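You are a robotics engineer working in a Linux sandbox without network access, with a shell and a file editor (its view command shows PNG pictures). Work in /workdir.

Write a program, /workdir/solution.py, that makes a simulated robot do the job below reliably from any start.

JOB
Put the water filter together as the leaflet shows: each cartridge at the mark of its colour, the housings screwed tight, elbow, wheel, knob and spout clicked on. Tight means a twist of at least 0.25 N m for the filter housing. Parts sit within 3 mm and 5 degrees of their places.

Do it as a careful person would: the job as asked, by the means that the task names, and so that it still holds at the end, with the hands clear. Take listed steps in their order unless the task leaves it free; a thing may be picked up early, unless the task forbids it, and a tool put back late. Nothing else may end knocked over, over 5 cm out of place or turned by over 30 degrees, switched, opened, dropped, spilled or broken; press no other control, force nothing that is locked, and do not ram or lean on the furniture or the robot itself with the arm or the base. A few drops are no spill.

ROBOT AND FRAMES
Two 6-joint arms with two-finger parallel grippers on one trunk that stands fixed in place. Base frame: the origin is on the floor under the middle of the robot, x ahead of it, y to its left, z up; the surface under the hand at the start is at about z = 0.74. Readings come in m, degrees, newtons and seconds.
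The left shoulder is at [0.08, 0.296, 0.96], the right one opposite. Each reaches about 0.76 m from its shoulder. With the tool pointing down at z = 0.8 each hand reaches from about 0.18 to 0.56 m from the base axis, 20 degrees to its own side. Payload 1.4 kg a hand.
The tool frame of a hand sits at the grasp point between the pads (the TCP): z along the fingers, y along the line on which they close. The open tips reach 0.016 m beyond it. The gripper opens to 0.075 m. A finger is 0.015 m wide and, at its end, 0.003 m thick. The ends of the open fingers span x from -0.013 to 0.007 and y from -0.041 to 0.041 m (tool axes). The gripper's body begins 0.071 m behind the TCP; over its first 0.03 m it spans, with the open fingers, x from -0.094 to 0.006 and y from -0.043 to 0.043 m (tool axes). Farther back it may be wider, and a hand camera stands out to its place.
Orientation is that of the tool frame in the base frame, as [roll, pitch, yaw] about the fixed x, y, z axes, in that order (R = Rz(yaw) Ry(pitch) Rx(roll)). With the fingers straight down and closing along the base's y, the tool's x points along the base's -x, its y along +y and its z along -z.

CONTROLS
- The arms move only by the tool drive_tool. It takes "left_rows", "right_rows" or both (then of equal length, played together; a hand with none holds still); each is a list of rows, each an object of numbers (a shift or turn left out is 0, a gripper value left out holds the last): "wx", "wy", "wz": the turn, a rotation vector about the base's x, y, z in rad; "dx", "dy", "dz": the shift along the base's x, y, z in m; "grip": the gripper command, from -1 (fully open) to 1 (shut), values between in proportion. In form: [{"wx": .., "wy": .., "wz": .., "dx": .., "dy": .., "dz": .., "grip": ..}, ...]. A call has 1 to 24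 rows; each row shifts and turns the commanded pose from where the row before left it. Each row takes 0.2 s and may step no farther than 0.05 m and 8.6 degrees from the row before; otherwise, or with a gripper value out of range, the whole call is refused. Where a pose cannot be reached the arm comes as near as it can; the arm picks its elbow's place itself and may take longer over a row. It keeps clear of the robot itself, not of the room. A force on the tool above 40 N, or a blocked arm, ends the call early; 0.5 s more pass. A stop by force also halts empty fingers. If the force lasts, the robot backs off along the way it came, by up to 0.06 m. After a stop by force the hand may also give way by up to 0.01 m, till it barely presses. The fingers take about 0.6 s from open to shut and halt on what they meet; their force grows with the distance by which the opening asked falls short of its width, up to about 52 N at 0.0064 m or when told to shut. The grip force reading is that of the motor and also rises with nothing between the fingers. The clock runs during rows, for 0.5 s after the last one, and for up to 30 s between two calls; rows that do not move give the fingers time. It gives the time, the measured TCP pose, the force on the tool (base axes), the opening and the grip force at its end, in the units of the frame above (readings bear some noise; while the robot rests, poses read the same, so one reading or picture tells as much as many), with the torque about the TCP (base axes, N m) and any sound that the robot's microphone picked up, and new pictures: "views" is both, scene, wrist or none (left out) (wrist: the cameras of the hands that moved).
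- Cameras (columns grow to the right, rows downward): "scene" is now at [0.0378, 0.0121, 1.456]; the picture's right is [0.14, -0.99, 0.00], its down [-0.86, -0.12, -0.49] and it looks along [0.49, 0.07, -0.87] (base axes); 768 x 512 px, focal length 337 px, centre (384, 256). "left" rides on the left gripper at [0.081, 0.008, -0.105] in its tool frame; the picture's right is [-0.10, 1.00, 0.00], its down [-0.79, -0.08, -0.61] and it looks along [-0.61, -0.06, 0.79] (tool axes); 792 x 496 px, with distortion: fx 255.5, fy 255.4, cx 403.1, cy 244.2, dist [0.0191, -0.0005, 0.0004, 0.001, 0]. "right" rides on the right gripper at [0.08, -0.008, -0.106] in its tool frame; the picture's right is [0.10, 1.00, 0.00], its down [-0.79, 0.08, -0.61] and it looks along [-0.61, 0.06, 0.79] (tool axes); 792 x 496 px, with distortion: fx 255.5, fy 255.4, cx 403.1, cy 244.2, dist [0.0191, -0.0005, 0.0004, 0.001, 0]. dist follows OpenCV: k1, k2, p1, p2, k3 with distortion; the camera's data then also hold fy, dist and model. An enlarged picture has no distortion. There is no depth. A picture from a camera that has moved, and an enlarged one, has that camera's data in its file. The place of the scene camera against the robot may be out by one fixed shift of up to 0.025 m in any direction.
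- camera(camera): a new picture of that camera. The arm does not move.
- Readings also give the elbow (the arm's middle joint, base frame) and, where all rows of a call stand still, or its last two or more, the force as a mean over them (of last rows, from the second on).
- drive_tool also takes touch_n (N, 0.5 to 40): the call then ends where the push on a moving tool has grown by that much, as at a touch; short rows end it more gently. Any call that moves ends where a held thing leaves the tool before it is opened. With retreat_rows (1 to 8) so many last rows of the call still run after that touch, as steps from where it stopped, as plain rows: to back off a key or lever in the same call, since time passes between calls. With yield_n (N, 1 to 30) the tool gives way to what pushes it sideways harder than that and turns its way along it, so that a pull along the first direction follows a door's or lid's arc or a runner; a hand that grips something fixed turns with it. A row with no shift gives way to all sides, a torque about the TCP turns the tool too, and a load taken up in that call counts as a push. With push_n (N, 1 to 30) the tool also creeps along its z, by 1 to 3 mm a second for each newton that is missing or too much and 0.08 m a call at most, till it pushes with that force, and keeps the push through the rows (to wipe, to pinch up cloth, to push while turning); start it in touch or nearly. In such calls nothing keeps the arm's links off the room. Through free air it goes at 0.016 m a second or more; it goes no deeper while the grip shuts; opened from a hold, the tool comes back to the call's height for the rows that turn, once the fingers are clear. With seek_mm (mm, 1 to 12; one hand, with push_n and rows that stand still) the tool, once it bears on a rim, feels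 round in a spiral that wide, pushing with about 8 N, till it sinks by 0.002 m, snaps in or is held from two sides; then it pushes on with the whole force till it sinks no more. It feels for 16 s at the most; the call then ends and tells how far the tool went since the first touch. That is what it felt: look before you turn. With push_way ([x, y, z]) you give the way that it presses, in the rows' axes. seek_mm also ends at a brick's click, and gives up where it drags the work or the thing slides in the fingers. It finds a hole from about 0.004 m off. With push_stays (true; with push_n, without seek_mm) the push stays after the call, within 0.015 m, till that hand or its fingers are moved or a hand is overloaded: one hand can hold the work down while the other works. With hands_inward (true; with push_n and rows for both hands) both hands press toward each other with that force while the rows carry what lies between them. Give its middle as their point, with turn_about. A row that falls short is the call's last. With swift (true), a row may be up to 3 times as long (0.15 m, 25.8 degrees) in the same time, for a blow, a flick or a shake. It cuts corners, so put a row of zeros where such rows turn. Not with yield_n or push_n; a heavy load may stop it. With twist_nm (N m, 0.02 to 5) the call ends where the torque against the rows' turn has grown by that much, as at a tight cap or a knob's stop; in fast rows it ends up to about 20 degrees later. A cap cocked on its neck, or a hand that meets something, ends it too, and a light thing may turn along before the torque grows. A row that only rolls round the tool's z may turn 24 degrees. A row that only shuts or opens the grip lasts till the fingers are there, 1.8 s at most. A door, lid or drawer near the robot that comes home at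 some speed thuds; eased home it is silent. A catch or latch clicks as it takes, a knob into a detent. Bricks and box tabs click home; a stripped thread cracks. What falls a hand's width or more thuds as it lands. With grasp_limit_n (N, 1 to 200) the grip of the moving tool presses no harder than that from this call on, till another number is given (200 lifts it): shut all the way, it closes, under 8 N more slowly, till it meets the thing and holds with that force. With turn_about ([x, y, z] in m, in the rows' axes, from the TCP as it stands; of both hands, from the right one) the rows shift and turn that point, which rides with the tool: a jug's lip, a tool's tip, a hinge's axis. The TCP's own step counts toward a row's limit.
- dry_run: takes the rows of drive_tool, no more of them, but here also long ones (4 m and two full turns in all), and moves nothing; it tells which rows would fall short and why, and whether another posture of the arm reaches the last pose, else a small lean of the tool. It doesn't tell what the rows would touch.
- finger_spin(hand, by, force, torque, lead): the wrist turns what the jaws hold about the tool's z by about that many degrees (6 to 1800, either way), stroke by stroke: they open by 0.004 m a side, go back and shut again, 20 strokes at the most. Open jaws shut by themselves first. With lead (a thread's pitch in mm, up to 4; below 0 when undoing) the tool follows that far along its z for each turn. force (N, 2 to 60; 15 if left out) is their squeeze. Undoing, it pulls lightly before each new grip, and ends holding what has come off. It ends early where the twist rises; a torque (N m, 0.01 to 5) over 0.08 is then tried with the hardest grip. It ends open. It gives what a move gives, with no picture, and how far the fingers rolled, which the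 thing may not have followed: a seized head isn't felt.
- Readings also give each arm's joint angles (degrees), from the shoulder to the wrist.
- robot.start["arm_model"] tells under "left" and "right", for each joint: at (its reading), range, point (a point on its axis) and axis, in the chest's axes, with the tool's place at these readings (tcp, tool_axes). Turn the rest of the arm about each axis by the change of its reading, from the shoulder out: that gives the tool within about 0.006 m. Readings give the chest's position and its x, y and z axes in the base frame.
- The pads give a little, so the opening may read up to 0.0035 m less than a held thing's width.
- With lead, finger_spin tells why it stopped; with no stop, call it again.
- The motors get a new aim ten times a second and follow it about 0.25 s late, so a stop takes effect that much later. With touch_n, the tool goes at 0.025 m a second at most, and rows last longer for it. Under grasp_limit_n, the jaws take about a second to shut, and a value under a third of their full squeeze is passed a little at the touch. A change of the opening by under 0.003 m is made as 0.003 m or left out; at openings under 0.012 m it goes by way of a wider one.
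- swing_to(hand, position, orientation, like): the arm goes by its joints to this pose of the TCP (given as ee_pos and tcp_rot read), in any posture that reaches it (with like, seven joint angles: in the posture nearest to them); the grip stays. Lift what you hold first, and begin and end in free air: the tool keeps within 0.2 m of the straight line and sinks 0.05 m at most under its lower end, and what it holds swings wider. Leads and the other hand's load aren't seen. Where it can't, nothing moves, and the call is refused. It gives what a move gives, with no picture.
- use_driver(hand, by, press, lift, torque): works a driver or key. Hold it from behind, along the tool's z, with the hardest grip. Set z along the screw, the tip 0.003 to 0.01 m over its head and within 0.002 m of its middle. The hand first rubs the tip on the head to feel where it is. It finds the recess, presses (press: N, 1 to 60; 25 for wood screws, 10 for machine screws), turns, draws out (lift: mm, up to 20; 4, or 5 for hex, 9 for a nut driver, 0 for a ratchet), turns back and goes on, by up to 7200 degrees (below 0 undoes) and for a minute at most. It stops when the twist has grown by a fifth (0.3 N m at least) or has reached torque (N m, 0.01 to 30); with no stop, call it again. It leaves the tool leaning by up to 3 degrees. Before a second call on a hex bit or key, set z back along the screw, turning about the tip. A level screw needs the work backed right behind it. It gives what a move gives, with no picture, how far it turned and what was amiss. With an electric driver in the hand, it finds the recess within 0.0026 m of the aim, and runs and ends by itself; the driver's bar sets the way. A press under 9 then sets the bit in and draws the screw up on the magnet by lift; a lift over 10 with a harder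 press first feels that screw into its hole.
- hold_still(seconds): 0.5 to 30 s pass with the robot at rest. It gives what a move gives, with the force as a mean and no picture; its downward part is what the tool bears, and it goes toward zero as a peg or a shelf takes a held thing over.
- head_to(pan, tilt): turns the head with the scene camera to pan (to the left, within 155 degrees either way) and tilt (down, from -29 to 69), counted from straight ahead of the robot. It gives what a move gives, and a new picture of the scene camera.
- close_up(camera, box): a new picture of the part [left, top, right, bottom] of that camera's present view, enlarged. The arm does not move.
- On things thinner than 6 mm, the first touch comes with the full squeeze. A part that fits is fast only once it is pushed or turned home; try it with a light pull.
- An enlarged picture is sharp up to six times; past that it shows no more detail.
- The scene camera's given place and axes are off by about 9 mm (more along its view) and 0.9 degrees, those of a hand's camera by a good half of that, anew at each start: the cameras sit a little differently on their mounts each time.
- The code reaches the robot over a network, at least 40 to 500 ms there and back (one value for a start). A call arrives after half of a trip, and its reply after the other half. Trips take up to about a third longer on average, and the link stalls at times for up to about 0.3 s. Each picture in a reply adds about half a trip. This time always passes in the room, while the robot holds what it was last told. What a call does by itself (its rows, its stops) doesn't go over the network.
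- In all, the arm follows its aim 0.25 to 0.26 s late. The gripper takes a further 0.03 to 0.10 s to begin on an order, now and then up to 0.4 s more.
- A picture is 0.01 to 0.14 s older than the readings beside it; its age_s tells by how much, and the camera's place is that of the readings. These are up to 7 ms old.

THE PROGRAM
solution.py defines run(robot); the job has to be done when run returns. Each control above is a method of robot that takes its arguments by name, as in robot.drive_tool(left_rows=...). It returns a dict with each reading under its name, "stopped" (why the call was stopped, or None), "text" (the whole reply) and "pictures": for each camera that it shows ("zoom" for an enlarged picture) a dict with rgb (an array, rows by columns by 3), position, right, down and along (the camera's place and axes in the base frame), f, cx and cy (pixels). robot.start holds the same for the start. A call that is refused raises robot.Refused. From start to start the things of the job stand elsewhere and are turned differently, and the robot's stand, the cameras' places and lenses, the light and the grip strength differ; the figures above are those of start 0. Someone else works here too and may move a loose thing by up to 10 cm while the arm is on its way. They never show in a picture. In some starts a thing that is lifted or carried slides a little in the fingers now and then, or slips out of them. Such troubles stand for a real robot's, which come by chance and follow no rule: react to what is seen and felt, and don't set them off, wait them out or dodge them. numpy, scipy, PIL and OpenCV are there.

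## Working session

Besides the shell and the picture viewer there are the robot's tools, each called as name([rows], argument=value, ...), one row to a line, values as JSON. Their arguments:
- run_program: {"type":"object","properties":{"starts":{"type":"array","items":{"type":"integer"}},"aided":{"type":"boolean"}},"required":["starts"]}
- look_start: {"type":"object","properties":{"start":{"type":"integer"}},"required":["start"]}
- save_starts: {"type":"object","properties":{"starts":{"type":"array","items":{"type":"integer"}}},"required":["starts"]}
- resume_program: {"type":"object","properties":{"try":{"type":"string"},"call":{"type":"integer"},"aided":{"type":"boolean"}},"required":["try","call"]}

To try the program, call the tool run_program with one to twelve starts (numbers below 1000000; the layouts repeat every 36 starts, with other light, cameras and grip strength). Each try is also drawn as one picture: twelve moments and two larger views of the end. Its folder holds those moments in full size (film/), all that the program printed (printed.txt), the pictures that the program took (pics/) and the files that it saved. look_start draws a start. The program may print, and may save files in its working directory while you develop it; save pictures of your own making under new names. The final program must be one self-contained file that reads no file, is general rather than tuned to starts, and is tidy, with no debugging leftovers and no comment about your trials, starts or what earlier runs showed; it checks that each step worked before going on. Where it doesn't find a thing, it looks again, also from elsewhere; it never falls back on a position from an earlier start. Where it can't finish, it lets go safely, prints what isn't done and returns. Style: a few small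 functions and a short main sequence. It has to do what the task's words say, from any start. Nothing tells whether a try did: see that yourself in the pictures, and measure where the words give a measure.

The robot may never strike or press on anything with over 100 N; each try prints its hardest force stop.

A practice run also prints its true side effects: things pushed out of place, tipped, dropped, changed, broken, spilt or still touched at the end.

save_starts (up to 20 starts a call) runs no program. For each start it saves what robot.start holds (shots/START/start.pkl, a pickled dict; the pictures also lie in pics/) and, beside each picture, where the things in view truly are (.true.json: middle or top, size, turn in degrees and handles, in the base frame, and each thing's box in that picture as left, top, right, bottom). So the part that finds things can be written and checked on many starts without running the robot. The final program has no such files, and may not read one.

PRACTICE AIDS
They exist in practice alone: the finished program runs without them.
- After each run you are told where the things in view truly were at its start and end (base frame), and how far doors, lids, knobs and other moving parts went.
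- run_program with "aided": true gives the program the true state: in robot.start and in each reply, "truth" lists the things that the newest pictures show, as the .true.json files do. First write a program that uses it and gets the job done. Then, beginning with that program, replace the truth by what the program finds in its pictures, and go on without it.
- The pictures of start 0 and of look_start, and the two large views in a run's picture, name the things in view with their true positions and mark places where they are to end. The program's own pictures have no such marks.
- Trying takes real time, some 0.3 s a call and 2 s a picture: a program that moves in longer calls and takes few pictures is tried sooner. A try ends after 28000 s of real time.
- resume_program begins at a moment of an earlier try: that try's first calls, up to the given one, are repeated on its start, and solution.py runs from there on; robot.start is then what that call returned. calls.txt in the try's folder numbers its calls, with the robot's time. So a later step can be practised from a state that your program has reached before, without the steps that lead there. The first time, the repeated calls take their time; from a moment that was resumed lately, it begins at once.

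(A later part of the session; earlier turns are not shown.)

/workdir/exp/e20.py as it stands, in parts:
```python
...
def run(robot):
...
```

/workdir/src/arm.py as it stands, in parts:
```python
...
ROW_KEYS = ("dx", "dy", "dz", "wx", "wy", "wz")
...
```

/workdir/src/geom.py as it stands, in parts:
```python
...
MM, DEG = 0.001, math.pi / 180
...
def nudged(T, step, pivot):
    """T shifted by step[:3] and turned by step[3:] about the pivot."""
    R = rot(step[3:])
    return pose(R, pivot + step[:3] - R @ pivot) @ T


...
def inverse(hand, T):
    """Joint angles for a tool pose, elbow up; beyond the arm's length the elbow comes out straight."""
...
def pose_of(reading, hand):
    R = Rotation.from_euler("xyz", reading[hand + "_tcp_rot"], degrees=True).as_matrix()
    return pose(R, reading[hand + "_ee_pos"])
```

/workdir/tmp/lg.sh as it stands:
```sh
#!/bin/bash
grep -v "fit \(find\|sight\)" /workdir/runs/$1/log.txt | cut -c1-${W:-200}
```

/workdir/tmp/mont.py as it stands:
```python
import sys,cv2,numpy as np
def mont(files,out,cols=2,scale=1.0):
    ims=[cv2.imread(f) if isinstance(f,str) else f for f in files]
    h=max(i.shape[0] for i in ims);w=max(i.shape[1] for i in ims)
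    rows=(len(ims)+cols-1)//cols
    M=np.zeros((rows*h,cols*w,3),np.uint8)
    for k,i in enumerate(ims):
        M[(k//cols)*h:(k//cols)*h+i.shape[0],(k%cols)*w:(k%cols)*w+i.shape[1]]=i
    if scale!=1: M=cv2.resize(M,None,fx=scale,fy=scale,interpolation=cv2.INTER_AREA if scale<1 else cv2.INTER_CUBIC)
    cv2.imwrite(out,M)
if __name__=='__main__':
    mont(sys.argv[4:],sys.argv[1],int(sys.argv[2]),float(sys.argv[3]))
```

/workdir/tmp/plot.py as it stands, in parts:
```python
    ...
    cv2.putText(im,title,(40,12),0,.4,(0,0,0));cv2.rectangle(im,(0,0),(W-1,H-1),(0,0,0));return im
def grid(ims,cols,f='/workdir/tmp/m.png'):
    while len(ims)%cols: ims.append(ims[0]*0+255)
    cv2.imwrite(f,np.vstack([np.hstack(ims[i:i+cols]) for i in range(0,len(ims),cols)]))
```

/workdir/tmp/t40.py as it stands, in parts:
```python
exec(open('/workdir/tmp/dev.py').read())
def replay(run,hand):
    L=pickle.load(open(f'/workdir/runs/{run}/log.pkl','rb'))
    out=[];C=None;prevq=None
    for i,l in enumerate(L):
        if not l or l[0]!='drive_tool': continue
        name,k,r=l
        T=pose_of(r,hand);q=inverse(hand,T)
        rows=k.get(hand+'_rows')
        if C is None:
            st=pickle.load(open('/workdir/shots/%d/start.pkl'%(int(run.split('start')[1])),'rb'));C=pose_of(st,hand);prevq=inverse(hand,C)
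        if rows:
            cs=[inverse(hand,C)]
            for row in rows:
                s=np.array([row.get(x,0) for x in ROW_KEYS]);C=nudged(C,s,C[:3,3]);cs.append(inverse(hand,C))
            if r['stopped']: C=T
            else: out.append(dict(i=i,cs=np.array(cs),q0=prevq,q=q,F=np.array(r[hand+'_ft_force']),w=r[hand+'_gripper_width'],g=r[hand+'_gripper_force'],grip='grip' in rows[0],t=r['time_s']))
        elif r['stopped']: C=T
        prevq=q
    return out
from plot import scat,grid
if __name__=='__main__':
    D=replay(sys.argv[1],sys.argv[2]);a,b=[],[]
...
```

```bash
cd /workdir && for r in 7 9 10 11; do echo "#### $r"; W=330 tmp/lg.sh 027_start$r | grep "RAW\|RESULT\|sought\|pushed\|SETBACK\|STEP\|after"; done
```

```text
#### 7
[127 179s] === STEP 4 black cartridge
[148 219s] RAW {'push_n': 14, 'seek_mm': 4, 'push_way': [0, 0, -1]} |  | stopped in row 2 (left hand): it sank and bears again, or is held from two sides; the commanded pose is now the measured one None
[148 219s] sought off [-4.84 -7.35  0.52] tilt [-5.4   3.16 -0.17] F [-1.4  0.9  0.5] M [ 0.   -0.01  0.01] w 36.3
[149 220s] after off [-4.85 -7.25  0.32] tilt [-5.39  3.16 -0.17] F [-2.7  1.1  0.7] M [-0.01 -0.03  0.01] w 36.3
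[153 225s] RESULT black cartridge [ 0.71  0.89 -0.38 -0.31  0.12 -0.  ]
[153 225s] === STEP 10 wheel
[175 278s] RAW {'push_n': 22, 'seek_mm': 4, 'push_way': [0, 0, -1]} |  | stopped in row 2 (right hand): it sank and bears again, or is held from two sides; the commanded pose is now the measured one snap
[175 278s] sought off [-0.88 -0.11  0.15] tilt [ 0.49  0.36 -0.31] F [ 1.   0.5 -1.6] M [-0.07 -0.14 -0.05] w 26.8
[176 279s] after off [-0.78 -0.2   0.05] tilt [ 0.49  0.36 -0.31] F [-0.2  0.7  0.9] M [-0.05 -0.06 -0.01] w 26.8
[180 283s] RESULT wheel [ 0.03 -0.03 -0.2   0.46  0.24 -0.  ]
[180 283s] === STEP 11 knob
[206 349s] RAW {'push_n': 22, 'seek_mm': 4, 'push_way': [0, 0, -1]} |  | None None
[206 349s] sought off [-1.93 -0.22  0.68] tilt [-1.07 -0.66  0.15] F [-7.7  2.8  9.3] M [-0.03  0.05  0.04] w 28.9
[207 352s] RAW {'push_n': 25, 'push_way': [0, 0, -1]} |  | None snap
[207 352s] pushed off [-2.14  0.15 -2.28] tilt [-0.68 -0.43  0.89] F [-17.3   6.8  24.8] M [-0.25  0.13 -0.05] w 28.9
[208 353s] after off [-2.16  0.16 -2.28] tilt [-0.65 -0.36  0.92] F [-17.7   6.1  23.8] M [-0.24  0.27 -0.04] w 28.9
[209 354s]   !! drive_tool stopped in row 1 (left hand): the force on the tool passed its limit at 40 N (the readings are from after the stop); the commanded pose is now the measured one {}
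[209 354s] SETBACK the left arm was stopped: stopped in row 1 (left hand): the force on the tool passed its limit at 40 N (the readings are from after the stop); the commanded pose is now the measured one
[209 354s] === STEP 12 spout
[209 354s] SETBACK no free way for the left arm
#### 9
[101 121s] === STEP 4 black cartridge
[123 155s] RAW {'push_n': 14, 'seek_mm': 4, 'push_way': [0, 0, -1]} |  | stopped in row 2 (left hand): it sank and bears again, or is held from two sides; the commanded pose is now the measured one None
[123 155s] sought off [-1.59 -7.75  0.38] tilt [-6.11  0.25  0.31] F [-0.2 -1.   0.4] M [-0.05 -0.05  0.01] w 37.2
[124 156s] after off [-1.67 -7.65  0.18] tilt [-6.12  0.3   0.22] F [-0.7  0.2 -0.3] M [ 0.02 -0.07 -0.01] w 37.2
[128 160s] RESULT black cartridge [ 0.13  2.28 -0.89  0.7  -0.01  0.  ]
[128 160s] === STEP 10 wheel
[150 201s] RAW {'push_n': 22, 'seek_mm': 4, 'push_way': [0, 0, -1]} |  | stopped in row 2 (left hand): it sank and bears again, or is held from two sides; the commanded pose is now the measured one snap
[150 201s] sought off [-0.32  0.36  0.65] tilt [-0.89  0.91 -1.38] F [ 1.6 -1.5 -2.9] M [ 0.16 -0.1  -0.03] w 26.8
[151 202s] after off [-0.24  0.16  0.45] tilt [-0.91  0.83 -1.41] F [ 0.1 -0.5 -0.2] M [ 0.11  0.01 -0.03] w 26.8
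[155 206s] RESULT wheel [0.   0.15 0.13 0.27 0.16 0.  ]
[155 206s] === STEP 11 knob
[176 252s] RAW {'push_n': 22, 'seek_mm': 4, 'push_way': [0, 0, -1]} |  | None None
[176 252s] sought off [-1.1  -0.95  0.36] tilt [ 0.66 -0.47  0.78] F [-10.1   0.8  10. ] M [-0.05 -0.08 -0.01] w 28.6
[177 255s] RAW {'push_n': 25, 'push_way': [0, 0, -1]} |  | None snap
[177 255s] pushed off [-1.23 -0.97 -2.17] tilt [ 0.71 -0.3   0.76] F [-21.2   2.1  23.4] M [-0.19 -0.42  0.05] w 28.8
[178 256s] after off [-1.23 -0.97 -2.17] tilt [ 0.71 -0.3   0.76] F [-21.3   2.6  23.7] M [-0.15 -0.35  0.07] w 28.8
[179 257s]   !! drive_tool stopped in row 1 (left hand): the force on the tool passed its limit at 40 N (the readings are from after the stop); the commanded pose is now the measured one {}
[179 257s] SETBACK the left arm was stopped: stopped in row 1 (left hand): the force on the tool passed its limit at 40 N (the readings are from after the stop); the commanded pose is now the measured one
[179 257s] === STEP 12 spout
[179 257s] SETBACK the spout is out of reach
#### 10
[123 156s] === STEP 4 black cartridge
[141 201s] RAW {'push_n': 14, 'seek_mm': 4, 'push_way': [0, 0, -1]} |  | None None
[141 201s] sought off [-1.29 -0.02 -0.35] tilt [ 0.33  0.17 -0.87] F [-6.2  2.1  9. ] M [-0.08 -0.04 -0.01] w 36.8
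[142 202s] after off [-1.93  0.05 -0.15] tilt [ 0.33  0.17 -0.77] F [-5.1  0.9  9.1] M [-0.02 -0.03  0.03] w 36.8
[146 207s] RESULT black cartridge [-0.23 -1.23  0.58  0.11  0.03 -0.  ]
[146 207s] === STEP 10 wheel
[165 241s] RAW {'push_n': 22, 'seek_mm': 4, 'push_way': [0, 0, -1]} |  | stopped in row 2 (left hand): it sank and bears again, or is held from two sides; the commanded pose is now the measured one snap
[165 241s] sought off [-0.36 -0.25 -0.31] tilt [-0.23 -0.3   0.05] F [ 0.5 -0.2 -0.9] M [0.03 0.   0.02] w 26.6
[166 242s] after off [-0.38 -0.15 -0.41] tilt [-0.23 -0.3   0.05] F [0.6 0.1 0.1] M [0.07 0.05 0.  ] w 26.6
[170 246s] RESULT wheel [-0.06  0.09 -0.08  0.04 -0.06  0.  ]
[170 246s] === STEP 11 knob
[192 301s] RAW {'push_n': 22, 'seek_mm': 4, 'push_way': [0, 0, -1]} |  | None None
[192 301s] sought off [-2.71  1.59 10.16] tilt [0.67 1.62 0.27] F [-0.3  0.1  8.2] M [-0.09  0.09  0.01] w 28.8
[193 304s] RAW {'push_n': 25, 'push_way': [0, 0, -1]} |  | None None
[193 304s] pushed off [-3.35  2.35  6.29] tilt [ 0.77  1.54 -0.04] F [-3.  -3.  22.4] M [-0.31  0.27  0.02] w 28.8
[194 305s] after off [-3.35  2.35  6.29] tilt [ 0.77  1.54 -0.04] F [-3.  -3.1 22.2] M [-0.28  0.26 -0.01] w 28.8
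[195 306s]   !! drive_tool stopped in row 1 (right hand): the force on the tool passed its limit at 40 N (the readings are from after the stop); the commanded pose is now the measured one {}
[195 306s] SETBACK the right arm was stopped: stopped in row 1 (right hand): the force on the tool passed its limit at 40 N (the readings are from after the stop); the commanded pose is now the measured one
[195 306s] === STEP 12 spout
[195 306s] SETBACK no free way for the right arm
#### 11
[87 109s] === STEP 4 black cartridge
[113 146s] RAW {'push_n': 14, 'seek_mm': 4, 'push_way': [0, 0, -1]} |  | stopped in row 2 (left hand): it sank and bears again, or is held from two sides; the commanded pose is now the measured one None
[113 146s] sought off [-1.13  2.54  0.44] tilt [ 1.57 -0.65 -0.4 ] F [-0.2 -0.5 -0.5] M [-0.04 -0.12  0.01] w 36.7
[114 147s] after off [-1.07  2.62  0.34] tilt [ 1.55 -0.7  -0.38] F [-0.1  1.5  0.5] M [ 0.   -0.09 -0.01] w 36.7
[118 151s] RESULT black cartridge [-0.59 -0.5  -1.34  0.84  0.04 -0.01]
[118 151s] === STEP 10 wheel
[136 189s] RAW {'push_n': 22, 'seek_mm': 4, 'push_way': [0, 0, -1]} |  | None None
[136 189s] sought off [ 2.73  0.44 -0.66] tilt [1.52 0.91 0.52] F [-3.8  0.7  9.4] M [0.01 0.04 0.  ] w 26.6
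[137 192s] RAW {'push_n': 25, 'push_way': [0, 0, -1]} |  | None snap
[137 192s] pushed off [ 2.42  0.4  -4.34] tilt [1.32 0.71 0.28] F [-8.6  0.5 21.9] M [-0.08  0.21 -0.05] w 26.6
[138 192s] after off [ 2.42  0.4  -4.24] tilt [1.32 0.71 0.28] F [-8.   0.5 22.5] M [-0.06  0.16  0.03] w 26.6
[142 197s] RESULT wheel [-0.34 -0.21 -0.89 -0.33  0.03  0.  ]
[142 197s] === STEP 11 knob
[163 247s] RAW {'push_n': 22, 'seek_mm': 4, 'push_way': [0, 0, -1]} |  | None None
[163 247s] sought off [-1.42  9.43 10.71] tilt [5.94 3.21 0.83] F [-3.6 -1.7  9. ] M [-0.05  0.14 -0.03] w 28.6
[164 250s] RAW {'push_n': 25, 'push_way': [0, 0, -1]} |  | None None
[164 250s] pushed off [-9.27 23.76 -1.16] tilt [8.65 4.9  0.75] F [-5.7 -2.3 17.5] M [-0.1   0.13 -0.04] w 28.6
[165 251s] after off [-8.96 23.85 -1.05] tilt [8.65 4.89 0.65] F [-6.1 -2.4 15.9] M [-0.08  0.08  0.01] w 28.6
[169 255s] SETBACK the knob is not where it was
[169 255s] === STEP 12 spout
[199 318s] RAW {'push_n': 22, 'seek_mm': 4, 'push_way': [0, 0, -1]} |  | None None
[199 318s] sought off [ 0.25 10.2  -1.42] tilt [ 6.13 -1.6  -5.08] F [-4.7 -3.1  9.6] M [-0.17  0.27  0.02] w 7.9
[200 321s] RAW {'push_n': 25, 'push_way': [0, 0, -1]} |  | None snap
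[200 321s] pushed off [ 8.73 20.38 -4.32] tilt [10.02 -4.23 -8.38] F [-10.4  -3.4  17.7] M [-0.45  0.53  0.06] w 7.9
[201 321s] after off [ 8.68 20.41 -4.33] tilt [10.03 -4.21 -8.28] F [-9.9 -3.6 18.2] M [-0.52  0.5   0.13] w 7.9
[206 325s] RESULT spout [-2.53  6.48 -1.07  0.65  0.02 -6.49]
```

```bash
cd /workdir && head -30 tmp/t40.py; cat > tmp/t60.py <<'E'
exec(open('/workdir/tmp/dev.py').read())
import matplotlib; matplotlib.use('Agg'); import matplotlib.pyplot as plt
def series(run,hand):
    L=pickle.load(open(f'/workdir/runs/{run}/log.pkl','rb'))
    st=pickle.load(open(f'/workdir/shots/{int(run.split("start")[1])%36}/start.pkl','rb'))
    T=pose_of(st,hand);out=[]
    for n,(name,k,r) in enumerate(L):
        if name!='drive_tool' or hand+'_rows' not in k: continue
        Ts=[T]
        for row in k[hand+'_rows']:
            T=nudged(T,np.array([row.get(x,0) for x in ROW_KEYS]),T[:3,3]);Ts.append(T)
        if r['stopped']: T=pose_of(r,hand)
        out.append((n+1,inverse(hand,T),inverse(hand,pose_of(r,hand)),bool(r['stopped']),r[hand+'_ft_force'],inverse(hand,np.array(Ts))))
    return out
if __name__=='__main__':
    s=series(sys.argv[1],sys.argv[2])[:int(sys.argv[3])]
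    c=np.array([x[1] for x in s]);q=np.array([x[2] for x in s])
    fig,ax=plt.subplots(2,3,figsize=(16,9))
    for j,a in enumerate(ax.ravel()):
        dq=np.diff(q[:,j])/DEG;e=(q-c)[1:,j]/DEG
        a.scatter(np.arcsinh(dq*5),e,c=np.arange(len(e)),s=8);a.set_title(f'j{j}');a.set_ylim(-2.5,2.5);a.grid()
    plt.tight_layout();plt.savefig('/workdir/tmp/m.png',dpi=80)
E
python tmp/t60.py 026_start2 left 250
```

```text
exec(open('/workdir/tmp/dev.py').read())
def replay(run,hand):
    L=pickle.load(open(f'/workdir/runs/{run}/log.pkl','rb'))
    out=[];C=None;prevq=None
    for i,l in enumerate(L):
        if not l or l[0]!='drive_tool': continue
        name,k,r=l
        T=pose_of(r,hand);q=inverse(hand,T)
        rows=k.get(hand+'_rows')
        if C is None:
            st=pickle.load(open('/workdir/shots/%d/start.pkl'%(int(run.split('start')[1])),'rb'));C=pose_of(st,hand);prevq=inverse(hand,C)
        if rows:
            cs=[inverse(hand,C)]
            for row in rows:
                s=np.array([row.get(x,0) for x in ROW_KEYS]);C=nudged(C,s,C[:3,3]);cs.append(inverse(hand,C))
            if r['stopped']: C=T
            else: out.append(dict(i=i,cs=np.array(cs),q0=prevq,q=q,F=np.array(r[hand+'_ft_force']),w=r[hand+'_gripper_width'],g=r[hand+'_gripper_force'],grip='grip' in rows[0],t=r['time_s']))
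        elif r['stopped']: C=T
        prevq=q
    return out
from plot import scat,grid
if __name__=='__main__':
    D=replay(sys.argv[1],sys.argv[2]);a,b=[],[]
    for j in range(6):
        d=D
        dq=np.array([x['q'][j]-x['q0'][j] for x in d])/DEG;lag=np.array([x['cs'][-1][j]-x['q'][j] for x in d])/DEG
        g=np.array([x['g']>5 for x in d]);t=np.array([x['i'] for x in d])
        a.append(scat(np.arcsinh(dq*5),lag,g,yl=(-2,2),title='j%d lag vs asinh(5dq)'%(j+1)));b.append(scat(t[~g],lag[~g],np.where(abs(dq[~g])<.1,2,dq[~g]>0),yl=(-2,2),title='vs call'))
    grid(a+b,6)Traceback (most recent call last):
  File "/workdir/tmp/t60.py", line 2, in <module>
    import matplotlib; matplotlib.use('Agg'); import matplotlib.pyplot as plt
    ^^^^^^^^^^^^^^^^^
ModuleNotFoundError: No module named 'matplotlib'
```

View /workdir/tmp/m.png

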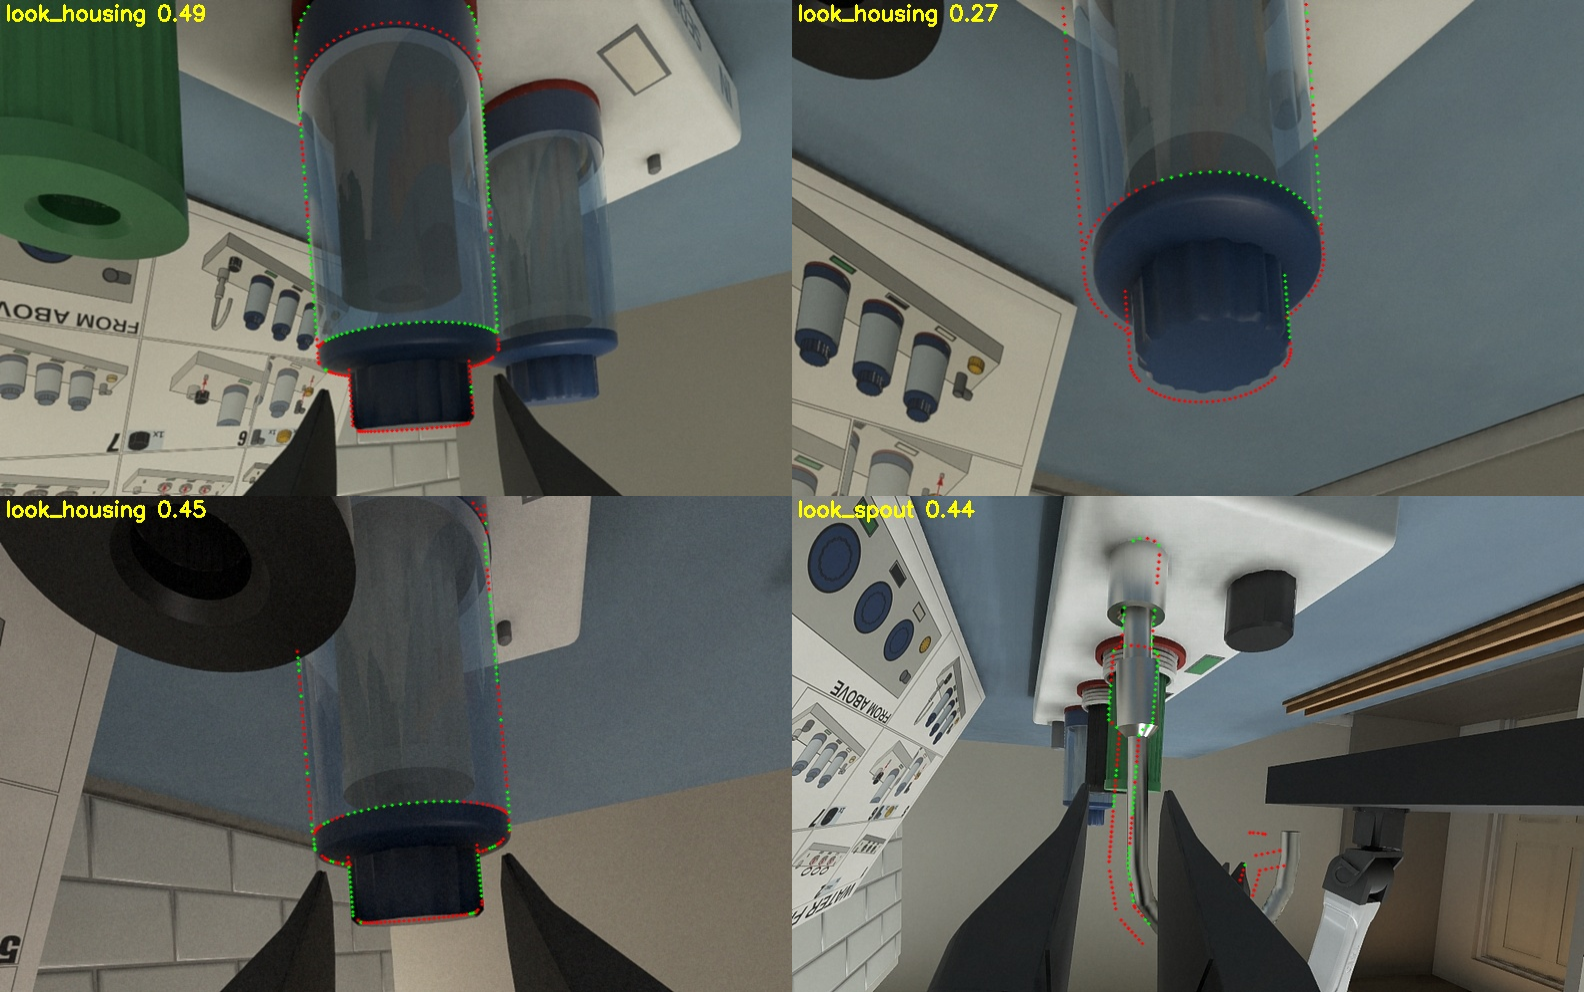

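```bash
cd /workdir/tmp && python t40.py 026_start2 left; cat t41.py t42.py t43.py | head -120
```

```text
import sys;sys.path.insert(0,'/workdir/tmp')
from t40 import *
D=replay(sys.argv[1],sys.argv[2]);a,b=int(sys.argv[3]),int(sys.argv[4])
for x in D:
    if a<=x['i']+1<=b:
        print(x['i']+1,len(x['cs'])-1,'dcmd',(x['cs'][-1]-x['cs'][0])/DEG,'dq',(x['q']-x['q0'])/DEG,'lag',(x['cs'][-1]-x['q'])/DEG)
import sys;sys.path.insert(0,'/workdir/tmp')
from t40 import *
for run in sys.argv[1:]:
  L=pickle.load(open(f'/workdir/runs/{run}/log.pkl','rb'))
  for hand in SIDE:
    st=pickle.load(open('/workdir/shots/%d/start.pkl'%(int(run.split('start')[1])),'rb'));C=pose_of(st,hand)
    for i,l in enumerate(L):
        if not l or l[0]!='drive_tool': continue
        name,k,r=l;rows=k.get(hand+'_rows');T=pose_of(r,hand);q=inverse(hand,T)
        if rows:
            for row in rows[:int(re.findall(r'row (\d+)',r['stopped'])[0]) if r['stopped'] else 99]:
                s=np.array([row.get(x,0) for x in ROW_KEYS]);C=nudged(C,s,C[:3,3])
            lag=(inverse(hand,C)-q)/DEG
            F,M=np.array(r[hand+'_ft_force']),np.array(r[hand+'_ft_torque']);_,pts,ax=forward(hand,q)
            tau=-((np.cross(T[:3,3]-pts,F)+M)*ax).sum(1)
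            if abs(lag).max()>7 or (r['stopped'] and 'block' in r['stopped']) or 'push_n' in k and F[2]>12: print(run,i+1,hand[0],len(rows),'lag',lag.round(1),'tau',tau.round(1),'F',F,'q',(q/DEG).round(),'BLOCK' if r['stopped'] and 'block' in r['stopped'] else '', 'PUSH' if 'push_n' in k else '')
        if r['stopped']: C=T
import sys;sys.path.insert(0,'/workdir/tmp')
from t40 import *
for run in sys.argv[1:]:
  L=pickle.load(open(f'/workdir/runs/{run}/log.pkl','rb'))
  for hand in SIDE:
    st=pickle.load(open('/workdir/shots/%d/start.pkl'%(int(run.split('start')[1])),'rb'));C=pose_of(st,hand);q0=inverse(hand,C);t0=0
    for i,l in enumerate(L):
        if not l or l[0]!='drive_tool': continue
        name,k,r=l;rows=k.get(hand+'_rows');T=pose_of(r,hand);q=inverse(hand,T)
        if rows:
            for row in rows[:int(re.findall(r'row (\d+)',r['stopped'])[0]) if r['stopped'] else 99]:
                s=np.array([row.get(x,0) for x in ROW_KEYS]);C=nudged(C,s,C[:3,3])
            lag=(inverse(hand,C)-q)/DEG
            F,M=np.array(r[hand+'_ft_force']),np.array(r[hand+'_ft_torque']);_,pts,ax=forward(hand,q)
            tau=-((np.cross(T[:3,3]-pts,F)+M)*ax).sum(1)
            d=step_between(T,C,T[:3,3]);blk=bool(r['stopped'] and 'block' in r['stopped'])
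            if norm(d[:3])>0.075 or blk: print(run[4:],i+1,hand[0],len(rows),r['stopped'][11:17] if blk else '','lag',lag.round(1),'mm %.0f deg %.1f'%(norm(d[:3])/MM,norm(d[3:])/DEG),'moved',(q-q0).round(3)/DEG,'dt %.1f'%(r['time_s']-t0),'BLOCK' if blk else '')
        if r['stopped']: C=T
        q0=q;t0=r['time_s']
```

View /workdir/tmp/m.png

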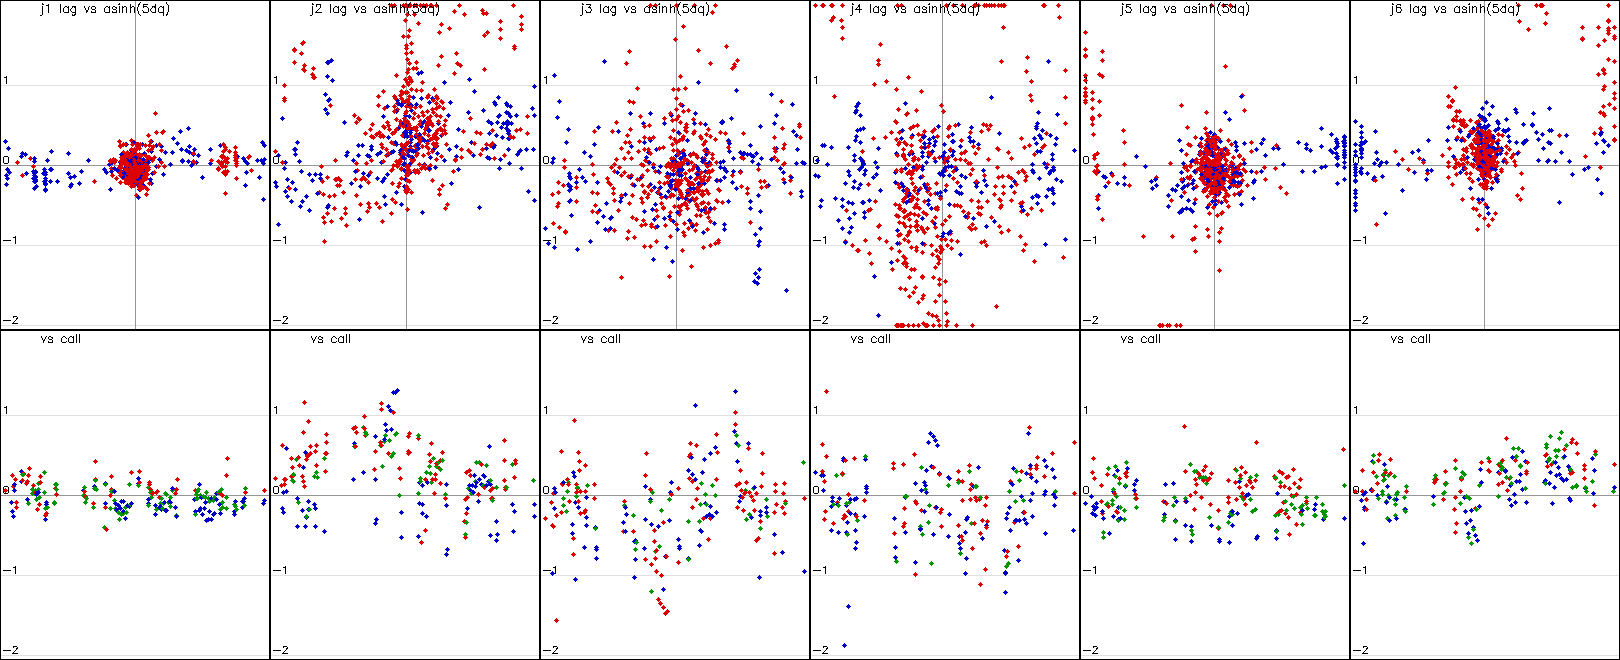

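```bash
cd /workdir/tmp && python t43.py 026_start1 026_start2 026_start4 026_start6 025_start0 025_start8 024_start0 024_start8 2>&1 | cut -c1-220 | tail -40; for r in 1 4 6; do W=200 ./lg.sh 026_start$r | grep "SETBACK\|STEP\|snap\|pop\|block"; done | cut -c1-170
```

```text
start2 192 l 7  lag [0.1 4.9 2.3 6.8 0.7 0.2] mm 85 deg 14.0 moved [0.23 0.17 0.23 0.06 0.46 0.17] dt 2.1 
start2 306 l 7  lag [-0.2  4.7  2.1  8.4 -1.3 -0.6] mm 90 deg 15.3 moved [-0.06  0.23  0.63 -0.74  0.06 -0.06] dt 2.0 
start2 344 l 7  lag [-0.2  4.6  2.3  7.8  0.9  0.1] mm 83 deg 14.7 moved [0.06 0.11 0.   0.46 0.4  0.11] dt 2.0 
start2 1045 r 6  lag [-0.1  3.7  2.2  7.6 -0.4  0. ] mm 79 deg 13.5 moved [ 0.11  0.23  0.34 -0.17 -0.06  0.  ] dt 1.8 
start2 1046 r 2  lag [-0.1  4.8  2.7  7.9 -0.2  0.2] mm 95 deg 15.5 moved [ 0.11  0.11 -0.11  0.17  0.23 -0.06] dt 1.1 
start2 1047 r 1  lag [-0.2  5.5  3.3  7.5 -1.  -0.1] mm 104 deg 16.4 moved [-0.23  0.23 -0.34  0.23 -0.17 -0.  ] dt 0.8 
start2 1048 r 2  lag [0.1 6.2 3.6 7.6 0.3 0.4] mm 112 deg 17.5 moved [ 0.34  0.17 -0.   -0.06  0.34  0.  ] dt 1.0 
start2 1135 r 7  lag [-0.2  3.2  2.4  8.9 -3.9 -1. ] mm 81 deg 14.4 moved [ 0.    0.17  0.34 -0.17 -0.69 -0.11] dt 2.0 
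start2 1136 r 1  lag [-0.2  4.1  2.6  8.6 -5.4 -1.7] mm 91 deg 15.2 moved [ 0.29  0.17 -0.23  0.46 -0.63 -0.34] dt 0.8 
start4 284 l 7  lag [-0.   3.7  3.2  7.1  0.7 -0.1] mm 78 deg 14.0 moved [-0.11  0.23  0.34  0.11  0.29  0.23] dt 2.5 
start4 713 l 2  lag [0.1 5.6 3.4 4.5 0.2 0.3] mm 84 deg 13.6 moved [-0.11  0.11  0.11 -0.17  0.06  0.06] dt 1.4 
start4 799 r 2  lag [ 0.9  4.6  0.7  9.6 -3.1 -1. ] mm 85 deg 14.8 moved [ 0.11  0.17 -0.06 -0.11 -0.06 -0.  ] dt 1.4 
start4 800 r 2  lag [ 0.9  5.4  0.9 11.3 -3.3 -1. ] mm 100 deg 17.4 moved [ 0.17  0.06  0.    0.06 -0.4  -0.17] dt 1.4 
start4 801 r 2  lag [ 0.9  5.8  1.1 13.6 -3.7 -1.3] mm 114 deg 20.1 moved [ 0.17  0.46 -0.   -0.57 -0.11  0.11] dt 1.5 
start6 386 l 8 row 8  lag [-0.9  4.5  2.1 13.  -0.8 -1.3] mm 115 deg 19.9 moved [-0.23 -0.29 -0.23  0.34 -0.4   0.29] dt 2.7 BLOCK
start6 548 l 8  lag [-0.3  3.5  3.4  5.5  1.2  0.7] mm 85 deg 12.4 moved [ 0.    0.63 -0.57  0.92 -0.23 -0.23] dt 2.1 
start6 586 l 7  lag [-0.2  2.7  3.9  5.7  0.5  0.6] mm 79 deg 12.5 moved [-0.17  0.69 -0.29  0.46  0.06 -0.11] dt 1.9 
start6 1002 l 7  lag [-0.   3.9  3.5  8.4 -1.7  0.3] mm 99 deg 16.1 moved [-0.06  0.17  0.74 -0.4  -1.09 -0.  ] dt 2.1 
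start6 1003 l 2  lag [-0.1  5.1  4.2  8.  -4.5 -0.4] mm 118 deg 17.7 moved [-0.34  0.23 -0.23  0.06 -0.23 -0.23] dt 0.9 
start6 1004 l 2 row 2  lag [ 0.2  6.8  4.3  9.7 -6.2 -1. ] mm 143 deg 21.1 moved [ 0.23 -0.52  0.46 -1.15  1.2   0.52] dt 1.5 BLOCK
start6 1077 l 7  lag [ 0.1  2.6  4.1  8.2 -0.9  0.5] mm 90 deg 15.2 moved [-0.    0.57 -0.23  0.52 -0.97 -0.06] dt 2.0 
start6 1078 l 2  lag [-0.1  3.9  4.6  8.4 -3.6 -0.5] mm 109 deg 17.0 moved [-0.29  0.11  0.11 -0.46 -0.23  0.06] dt 1.0 
start6 1079 l 2 row 2  lag [ 0.2  5.1  5.9  8.8 -5.2 -0.9] mm 134 deg 19.9 moved [ 0.23 -0.11 -0.69  0.11  1.2   0.29] dt 1.7 BLOCK
start6 1120 l 7  lag [ 0.   2.4  4.5  7.3 -1.   0.5] mm 89 deg 14.6 moved [ 0.11  0.69 -0.86  1.15 -1.26 -0.4 ] dt 1.9 
start6 1121 l 2  lag [-0.2  3.7  4.7  7.9 -3.7 -0.5] mm 107 deg 16.5 moved [-0.23  0.06  0.52 -0.8  -0.23  0.06] dt 1.0 
start6 1271 l 6  lag [ 0.1  2.6  3.4  6.4  1.  -0.4] mm 76 deg 12.5 moved [ 0.06  0.46  0.23 -0.   -0.23  0.23] dt 1.7 
start6 1272 l 2  lag [ 0.3  3.7  3.4  6.9  2.  -0.1] mm 88 deg 14.1 moved [ 0.17  0.11  0.4  -0.74  0.06  0.06] dt 1.0 
start6 1227 r 2  lag [0.3 4.3 2.6 8.2 1.  0.3] mm 90 deg 15.2 moved [ 0.23  0.11 -0.    0.06  0.29  0.06] dt 1.0 
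start6 1228 r 2  lag [-0.   5.1  2.8  8.5 -0.7 -0.1] mm 100 deg 16.5 moved [-0.34  0.11  0.06 -0.06 -0.23 -0.17] dt 1.1 
start6 1229 r 1  lag [-0.4  5.9  2.6  8.2 -0.8 -0.3] mm 103 deg 16.7 moved [ 0.11  0.06  0.34 -0.74 -0.46  0.11] dt 0.7 
start6 1373 r 8  lag [-0.2  3.4  1.7  8.5 -0.  -0. ] mm 88 deg 13.7 moved [ 0.29  0.74  0.11 -0.34  0.06  0.06] dt 2.3 
start6 1374 r 2 row 2  lag [-0.5  5.   1.7  9.5 -0.6 -0.5] mm 109 deg 16.3 moved [-0.17 -0.34  0.57 -1.32 -0.23  0.11] dt 1.5 BLOCK
start6 1411 r 7  lag [ 0.1  3.4  2.9  6.7  0.3 -0. ] mm 90 deg 13.0 moved [ 0.17  0.23  0.52 -0.74 -0.23  0.17] dt 2.0 
start6 1412 r 2  lag [-0.2  4.6  3.1  6.8 -0.2 -0.3] mm 106 deg 14.5 moved [-0.17  0.06  0.23 -0.4  -0.23 -0.11] dt 0.9 
start6 1413 r 2  lag [0.2 5.5 3.4 7.3 0.7 0.4] mm 121 deg 16.3 moved [ 0.06  0.06  0.11 -0.34  0.34 -0.06] dt 1.0 
start6 1414 r 2 row 2  lag [-0.4  7.   3.5  7.8 -0.2 -0.1] mm 140 deg 18.3 moved [ 0.   -0.52  0.34 -0.8  -0.34 -0.11] dt 1.5 BLOCK
start6 1452 r 7 row 7  lag [0.2 3.2 3.2 7.5 0.4 0.2] mm 93 deg 13.9 moved [-0.06  0.11  0.11 -0.4   0.06  0.06] dt 2.5 BLOCK
start0 186 l 1  lag [-0.1  3.7  2.2  7.6  0.1  0.2] mm 78 deg 13.5 moved [ 0.06  0.11 -0.29  0.34 -0.34 -0.06] dt 1.1 
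start0 226 l 1  lag [0.3 3.7 2.6 7.6 0.2 0.5] mm 80 deg 13.8 moved [-0.    0.17 -0.23  0.23  0.    0.06] dt 1.2 
start0 261 l 1  lag [ 0.   4.4  2.   7.8 -0.7  0.1] mm 81 deg 14.2 moved [-0.    0.06  0.   -0.06  0.23 -0.  ] dt 1.1 
[96 113s] === STEP 0 ring
[122 145s] === STEP 1 ring
[145 171s] === STEP 2 ring
[180 211s] === STEP 3 white cartridge
[219 257s] === STEP 4 black cartridge
[299 335s] === STEP 5 green cartridge
[337 380s] === STEP 6 housing
[337 380s] SETBACK the housing is nowhere to be seen ['persist']
[346 389s]   fit recover spout block share 0.84 n 128 at [ 584.31 -211.91  739.39] step [ 0.3  -0.23 -0.29] [-0.01  0.01 -0.  ] sd [0.91 0.38 1.16]
[373 401s] SETBACK the housing is nowhere to be seen ['persist']
[380 405s]   fit recover spout block share 0.91 n 125 at [ 584.53 -212.02  739.06] step [ 0.21 -0.1  -0.33] [-0.01 -0.04  0.  ] sd [0.91 0.38 1.16]
[407 416s] SETBACK the housing is nowhere to be seen ['persist']
[409 416s] === STEP 7 housing
[418 436s] SETBACK the right arm was stopped: stopped in row 3 (right hand): the force on the tool passed its limit at 41 N (the readings are from after the stop); the co
[429 450s]   fit recover spout block share 0.90 n 125 at [ 584.81 -212.09  738.84] step [ 0.26 -0.07 -0.22] [-0.03 -0.04  0.  ] sd [0.91 0.38 1.16]
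[465 480s] SETBACK the right arm was stopped: stopped in row 3 (right hand): the force on the tool passed its limit at 42 N (the readings are from after the stop); the co
[476 493s]   fit recover spout block share 0.96 n 125 at [ 585.07 -212.18  738.66] step [ 0.25 -0.08 -0.18] [-0.03 -0.04  0.  ] sd [0.91 0.38 1.17]
[515 527s] SETBACK the fingers missed the housing ['persist', 'screw', 'stand', 'fetch', 'pick', 'take', 'shut']
[517 527s] === STEP 8 housing
[520 530s] SETBACK the housing is not where it was ['persist', 'screw', 'stand', 'fetch', 'pick', 'take', 'approach', 'look']
[532 544s]   fit recover spout block share 1.00 n 125 at [ 585.28 -212.33  738.36] step [ 0.18 -0.14 -0.3 ] [-0.03 -0.09  0.01] sd [0.9  0.38 1.17]
[704 815s] === STEP 9 elbow
[738 857s]   !! drive_tool None {'heard': 'snap'}
[743 864s] SETBACK the base is not where it was ['persist', 'plug', 'measure', 'look_at_base']
[752 876s]   fit recover spout block share 1.00 n 125 at [ 585.54 -212.37  738.11] step [ 0.24 -0.03 -0.25] [-0.02 -0.05  0.  ] sd [0.9  0.37 1.17]
[777 905s]   !! drive_tool None {'heard': 'pop'}
[778 906s]   !! drive_tool None {'heard': 'snap'}
[782 908s] SETBACK the elbow does not sit right ['persist', 'plug']
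[791 919s]   fit recover spout block share 1.00 n 125 at [ 585.68 -212.45  737.84] step [ 0.13 -0.09 -0.27] [ 0.   -0.03  0.  ] sd [0.9  0.37 1.17]
[821 952s] SETBACK the elbow does not sit right ['persist', 'plug']
[823 952s] === STEP 10 wheel
[875 1008s]   !! drive_tool stopped in row 3 (right hand): the arm was blocked; the commanded pose is now the measured one {}
[875 1008s] SETBACK the right arm was stopped: stopped in row 3 (right hand): the arm was blocked; the commanded pose is now the measured one ['persist', 'plug', 'push_ho
[887 1023s]   fit recover spout block share 1.00 n 125 at [ 585.95 -212.56  737.62] step [ 0.26 -0.1  -0.22] [-0.03 -0.05  0.  ] sd [0.9  0.38 1.17]
[984 1102s] SETBACK the wheel does not go on ['persist', 'plug', 'insert']
[996 1117s]   fit recover spout block share 1.00 n 125 at [ 586.2  -212.68  737.4 ] step [ 0.23 -0.12 -0.22] [-0.01 -0.07  0.01] sd [0.9  0.37 1.18]
[1101 1203s] SETBACK the wheel does not go on ['persist', 'plug', 'insert']
[75 140s] === STEP 0 ring
[127 231s] === STEP 1 ring
[162 291s] === STEP 2 ring
[198 353s] === STEP 3 green cartridge
[289 481s] === STEP 4 black cartridge
[327 541s] === STEP 5 white cartridge
[365 598s] === STEP 6 housing
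[478 848s] === STEP 7 housing
[478 848s] SETBACK the housing is out of reach ['persist', 'screw', 'stand', 'fetch', 'take', 'take']
[486 863s]   fit recover spout block share 1.00 n 136 at [ 513.33 -173.85  738.77] step [ 0.4  -0.2  -0.51] [-0.01 -0.02  0.  ] sd [0.77 0.31 1.13]
[502 888s] SETBACK the housing is out of reach ['persist', 'screw', 'stand', 'fetch', 'take', 'take']
[509 902s]   fit recover spout block share 1.00 n 135 at [ 513.65 -173.86  738.37] step [ 0.3  0.  -0.4] [-0.02 -0.06  0.  ] sd [0.77 0.31 1.14]
[515 902s] SETBACK the housing is out of reach ['persist', 'screw', 'stand', 'fetch', 'take', 'take']
[517 902s] === STEP 8 housing
[517 902s] SETBACK the housing is out of reach ['persist', 'screw', 'stand', 'fetch', 'take', 'take']
[524 930s]   fit recover spout block share 1.00 n 135 at [ 513.92 -174.06  738.02] step [ 0.25 -0.2  -0.35] [-0.03 -0.07  0.  ] sd [0.77 0.31 1.14]
[530 930s] SETBACK the housing is out of reach ['persist', 'screw', 'stand', 'fetch', 'take', 'take']
[537 948s]   fit recover spout block share 1.00 n 135 at [ 514.17 -174.17  737.71] step [ 0.24 -0.09 -0.31] [-0.03 -0.06  0.  ] sd [0.77 0.31 1.14]
[543 948s] SETBACK the housing is out of reach ['persist', 'screw', 'stand', 'fetch', 'take', 'take']
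[545 948s] === STEP 9 elbow
[639 1128s]   !! drive_tool None {'heard': 'snap'}
[644 1134s] === STEP 10 wheel
[674 1180s]   !! drive_tool None {'heard': 'snap'}
[679 1186s] === STEP 11 knob
[713 1240s]   !! drive_tool None {'heard': 'snap'}
[718 1248s] === STEP 12 spout
[771 1358s] SETBACK the spout is not where it was ['persist', 'plug', 'take_again', 'swivel', 'measure', 'look']
[782 1377s]   fit recover spout block share 1.00 n 141 at [ 510.77 -175.2   736.96] step [-3.42 -1.02 -0.74] [-0.02 -0.04  0.  ] sd [0.76 0.35 1.13]
[801 1412s]   !! drive_tool None {'heard': 'snap'}
[102 114s] === STEP 0 ring
[124 140s] === STEP 1 ring
[146 163s] === STEP 2 ring
[172 201s] === STEP 3 white cartridge
[172 201s] SETBACK the white cartridge is nowhere to be seen ['persist']
[181 211s]   fit recover spout block share 0.78 n 120 at [ 616.57 -334.5   739.6 ] step [ 0.28 -0.19 -0.25] [-0.02 -0.01  0.  ] sd [0.99 0.6  1.15]
[214 223s] SETBACK the white cartridge is out of reach ['persist', 'plug', 'fetch', 'take', 'take']
[221 230s]   fit recover spout block share 0.82 n 119 at [ 616.83 -334.62  739.36] step [ 0.26 -0.11 -0.24] [-0.02 -0.02  0.  ] sd [0.98 0.6  1.15]
[250 240s] SETBACK the white cartridge is out of reach ['persist', 'plug', 'fetch', 'take', 'take']
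[252 240s] === STEP 4 black cartridge
[386 364s]   !! drive_tool stopped in row 8 (left hand): the arm was blocked; the commanded pose is now the measured one {}
[386 364s] SETBACK the left arm was stopped: stopped in row 8 (left hand): the arm was blocked; the commanded pose is now the measured one ['persist', 'plug', 'push_home'
[399 382s]   fit recover spout block share 0.81 n 120 at [ 616.94 -334.74  739.09] step [ 0.1  -0.12 -0.27] [-0.02 -0.01  0.  ] sd [0.98 0.6  1.15]
[498 455s] SETBACK the black cartridge does not sit right ['persist', 'plug']
[507 467s]   fit recover spout block share 0.84 n 120 at [ 617.22 -334.84  738.85] step [ 0.27 -0.09 -0.24] [-0.02 -0.03  0.  ] sd [0.98 0.59 1.14]
[553 503s] === STEP 5 green cartridge
[591 543s] === STEP 6 housing
[591 543s] SETBACK the housing is nowhere to be seen ['persist']
[600 552s]   fit recover spout block share 0.86 n 120 at [ 617.29 -335.01  738.65] step [ 0.06 -0.17 -0.19] [-0.01 -0.03  0.  ] sd [0.98 0.6  1.15]
[627 561s] SETBACK the housing is nowhere to be seen ['persist']
[634 564s]   fit recover spout block share 0.83 n 117 at [ 617.48 -335.01  738.55] step [ 0.19 -0.   -0.1 ] [-0.01 -0.01  0.  ] sd [0.99 0.6  1.16]
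[661 573s] SETBACK the housing is nowhere to be seen ['persist']
[663 573s] === STEP 7 housing
[798 813s] === STEP 8 housing
[843 875s] SETBACK the housing is not where it was ['persist', 'screw', 'approach', 'look']
[852 886s]   fit recover spout block share 0.88 n 120 at [ 617.5  -335.15  738.37] step [ 0.02 -0.13 -0.18] [-0.   -0.02  0.  ] sd [0.98 0.59 1.15]
[894 902s] SETBACK the housing is nowhere to be seen ['persist']
[901 908s]   fit recover spout block share 0.88 n 120 at [ 617.77 -335.21  738.28] step [ 0.26 -0.06 -0.09] [-0.01 -0.02  0.  ] sd [0.98 0.59 1.15]
[942 925s] SETBACK the housing is nowhere to be seen ['persist']
[944 925s] === STEP 9 elbow
[1004 1017s]   !! drive_tool stopped in row 2 (left hand): the arm was blocked; the commanded pose is now the measured one {'heard': 'snap'}
[1004 1017s] SETBACK the left arm was stopped: stopped in row 2 (left hand): the arm was blocked; the commanded pose is now the measured one ['persist', 'plug', 'push_hom
[1007 1018s]   !! drive_tool None {'heard': 'pop'}
[1016 1032s]   fit recover spout block share 0.88 n 120 at [ 617.9  -335.3   738.15] step [ 0.13 -0.08 -0.13] [-0.03 -0.01 -0.  ] sd [0.98 0.59 1.15]
[1079 1080s]   !! drive_tool stopped in row 2 (left hand): the arm was blocked; the commanded pose is now the measured one {'heard': 'snap'}
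[1079 1080s] SETBACK the left arm was stopped: stopped in row 2 (left hand): the arm was blocked; the commanded pose is now the measured one ['persist', 'plug', 'push_hom
[1082 1082s]   !! drive_tool None {'heard': 'pop'}
[1091 1096s]   fit recover spout block share 0.88 n 120 at [ 617.96 -335.31  738.02] step [ 0.05 -0.02 -0.13] [-0.   -0.02  0.  ] sd [0.98 0.59 1.15]
[1121 1124s]   !! drive_tool None {'heard': 'snap'}
[1127 1130s] === STEP 10 wheel
[1135 1154s] SETBACK the wheel is not where it was ['persist', 'plug', 'fetch', 'pick', 'take', 'approach', 'look']
[1145 1166s]   fit recover spout block share 0.90 n 120 at [ 618.1  -335.31  737.9 ] step [ 0.13  0.01 -0.13] [-0.01 -0.02  0.  ] sd [0.98 0.59 1.15]
[1229 1239s]   !! drive_tool None {'heard': 'snap'}
[1235 1245s] === STEP 11 knob
[1272 1298s]   !! drive_tool None {'heard': 'snap'}
[1277 1304s] === STEP 12 spout
[1374 1404s]   !! drive_tool stopped in row 2 (right hand): the arm was blocked; the commanded pose is now the measured one {}
[1374 1404s] SETBACK the right arm was stopped: stopped in row 2 (right hand): the arm was blocked; the commanded pose is now the measured one ['persist', 'plug', 'push_h
[1387 1422s]   fit recover spout block share 1.00 n 124 at [ 613.03 -336.02  736.9 ] step [-5.1  -0.71 -1.  ] [-0.04 -0.11 -0.  ] sd [0.98 0.65 1.16]
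[1414 1451s]   !! drive_tool stopped in row 2 (right hand): the arm was blocked; the commanded pose is now the measured one {}
[1414 1451s] SETBACK the right arm was stopped: stopped in row 2 (right hand): the arm was blocked; the commanded pose is now the measured one ['persist', 'plug', 'push_h
[1427 1469s]   fit recover spout block share 0.99 n 124 at [ 613.02 -336.04  736.87] step [-0.02 -0.01 -0.03] [-0.01 -0.01 -0.  ] sd [0.98 0.6  1.16]
[1452 1496s]   !! drive_tool stopped in row 7 (right hand): the arm was blocked; the commanded pose is now the measured one {}
[1452 1496s] SETBACK the right arm was stopped: stopped in row 7 (right hand): the arm was blocked; the commanded pose is now the measured one ['persist', 'plug', 'push_h
```

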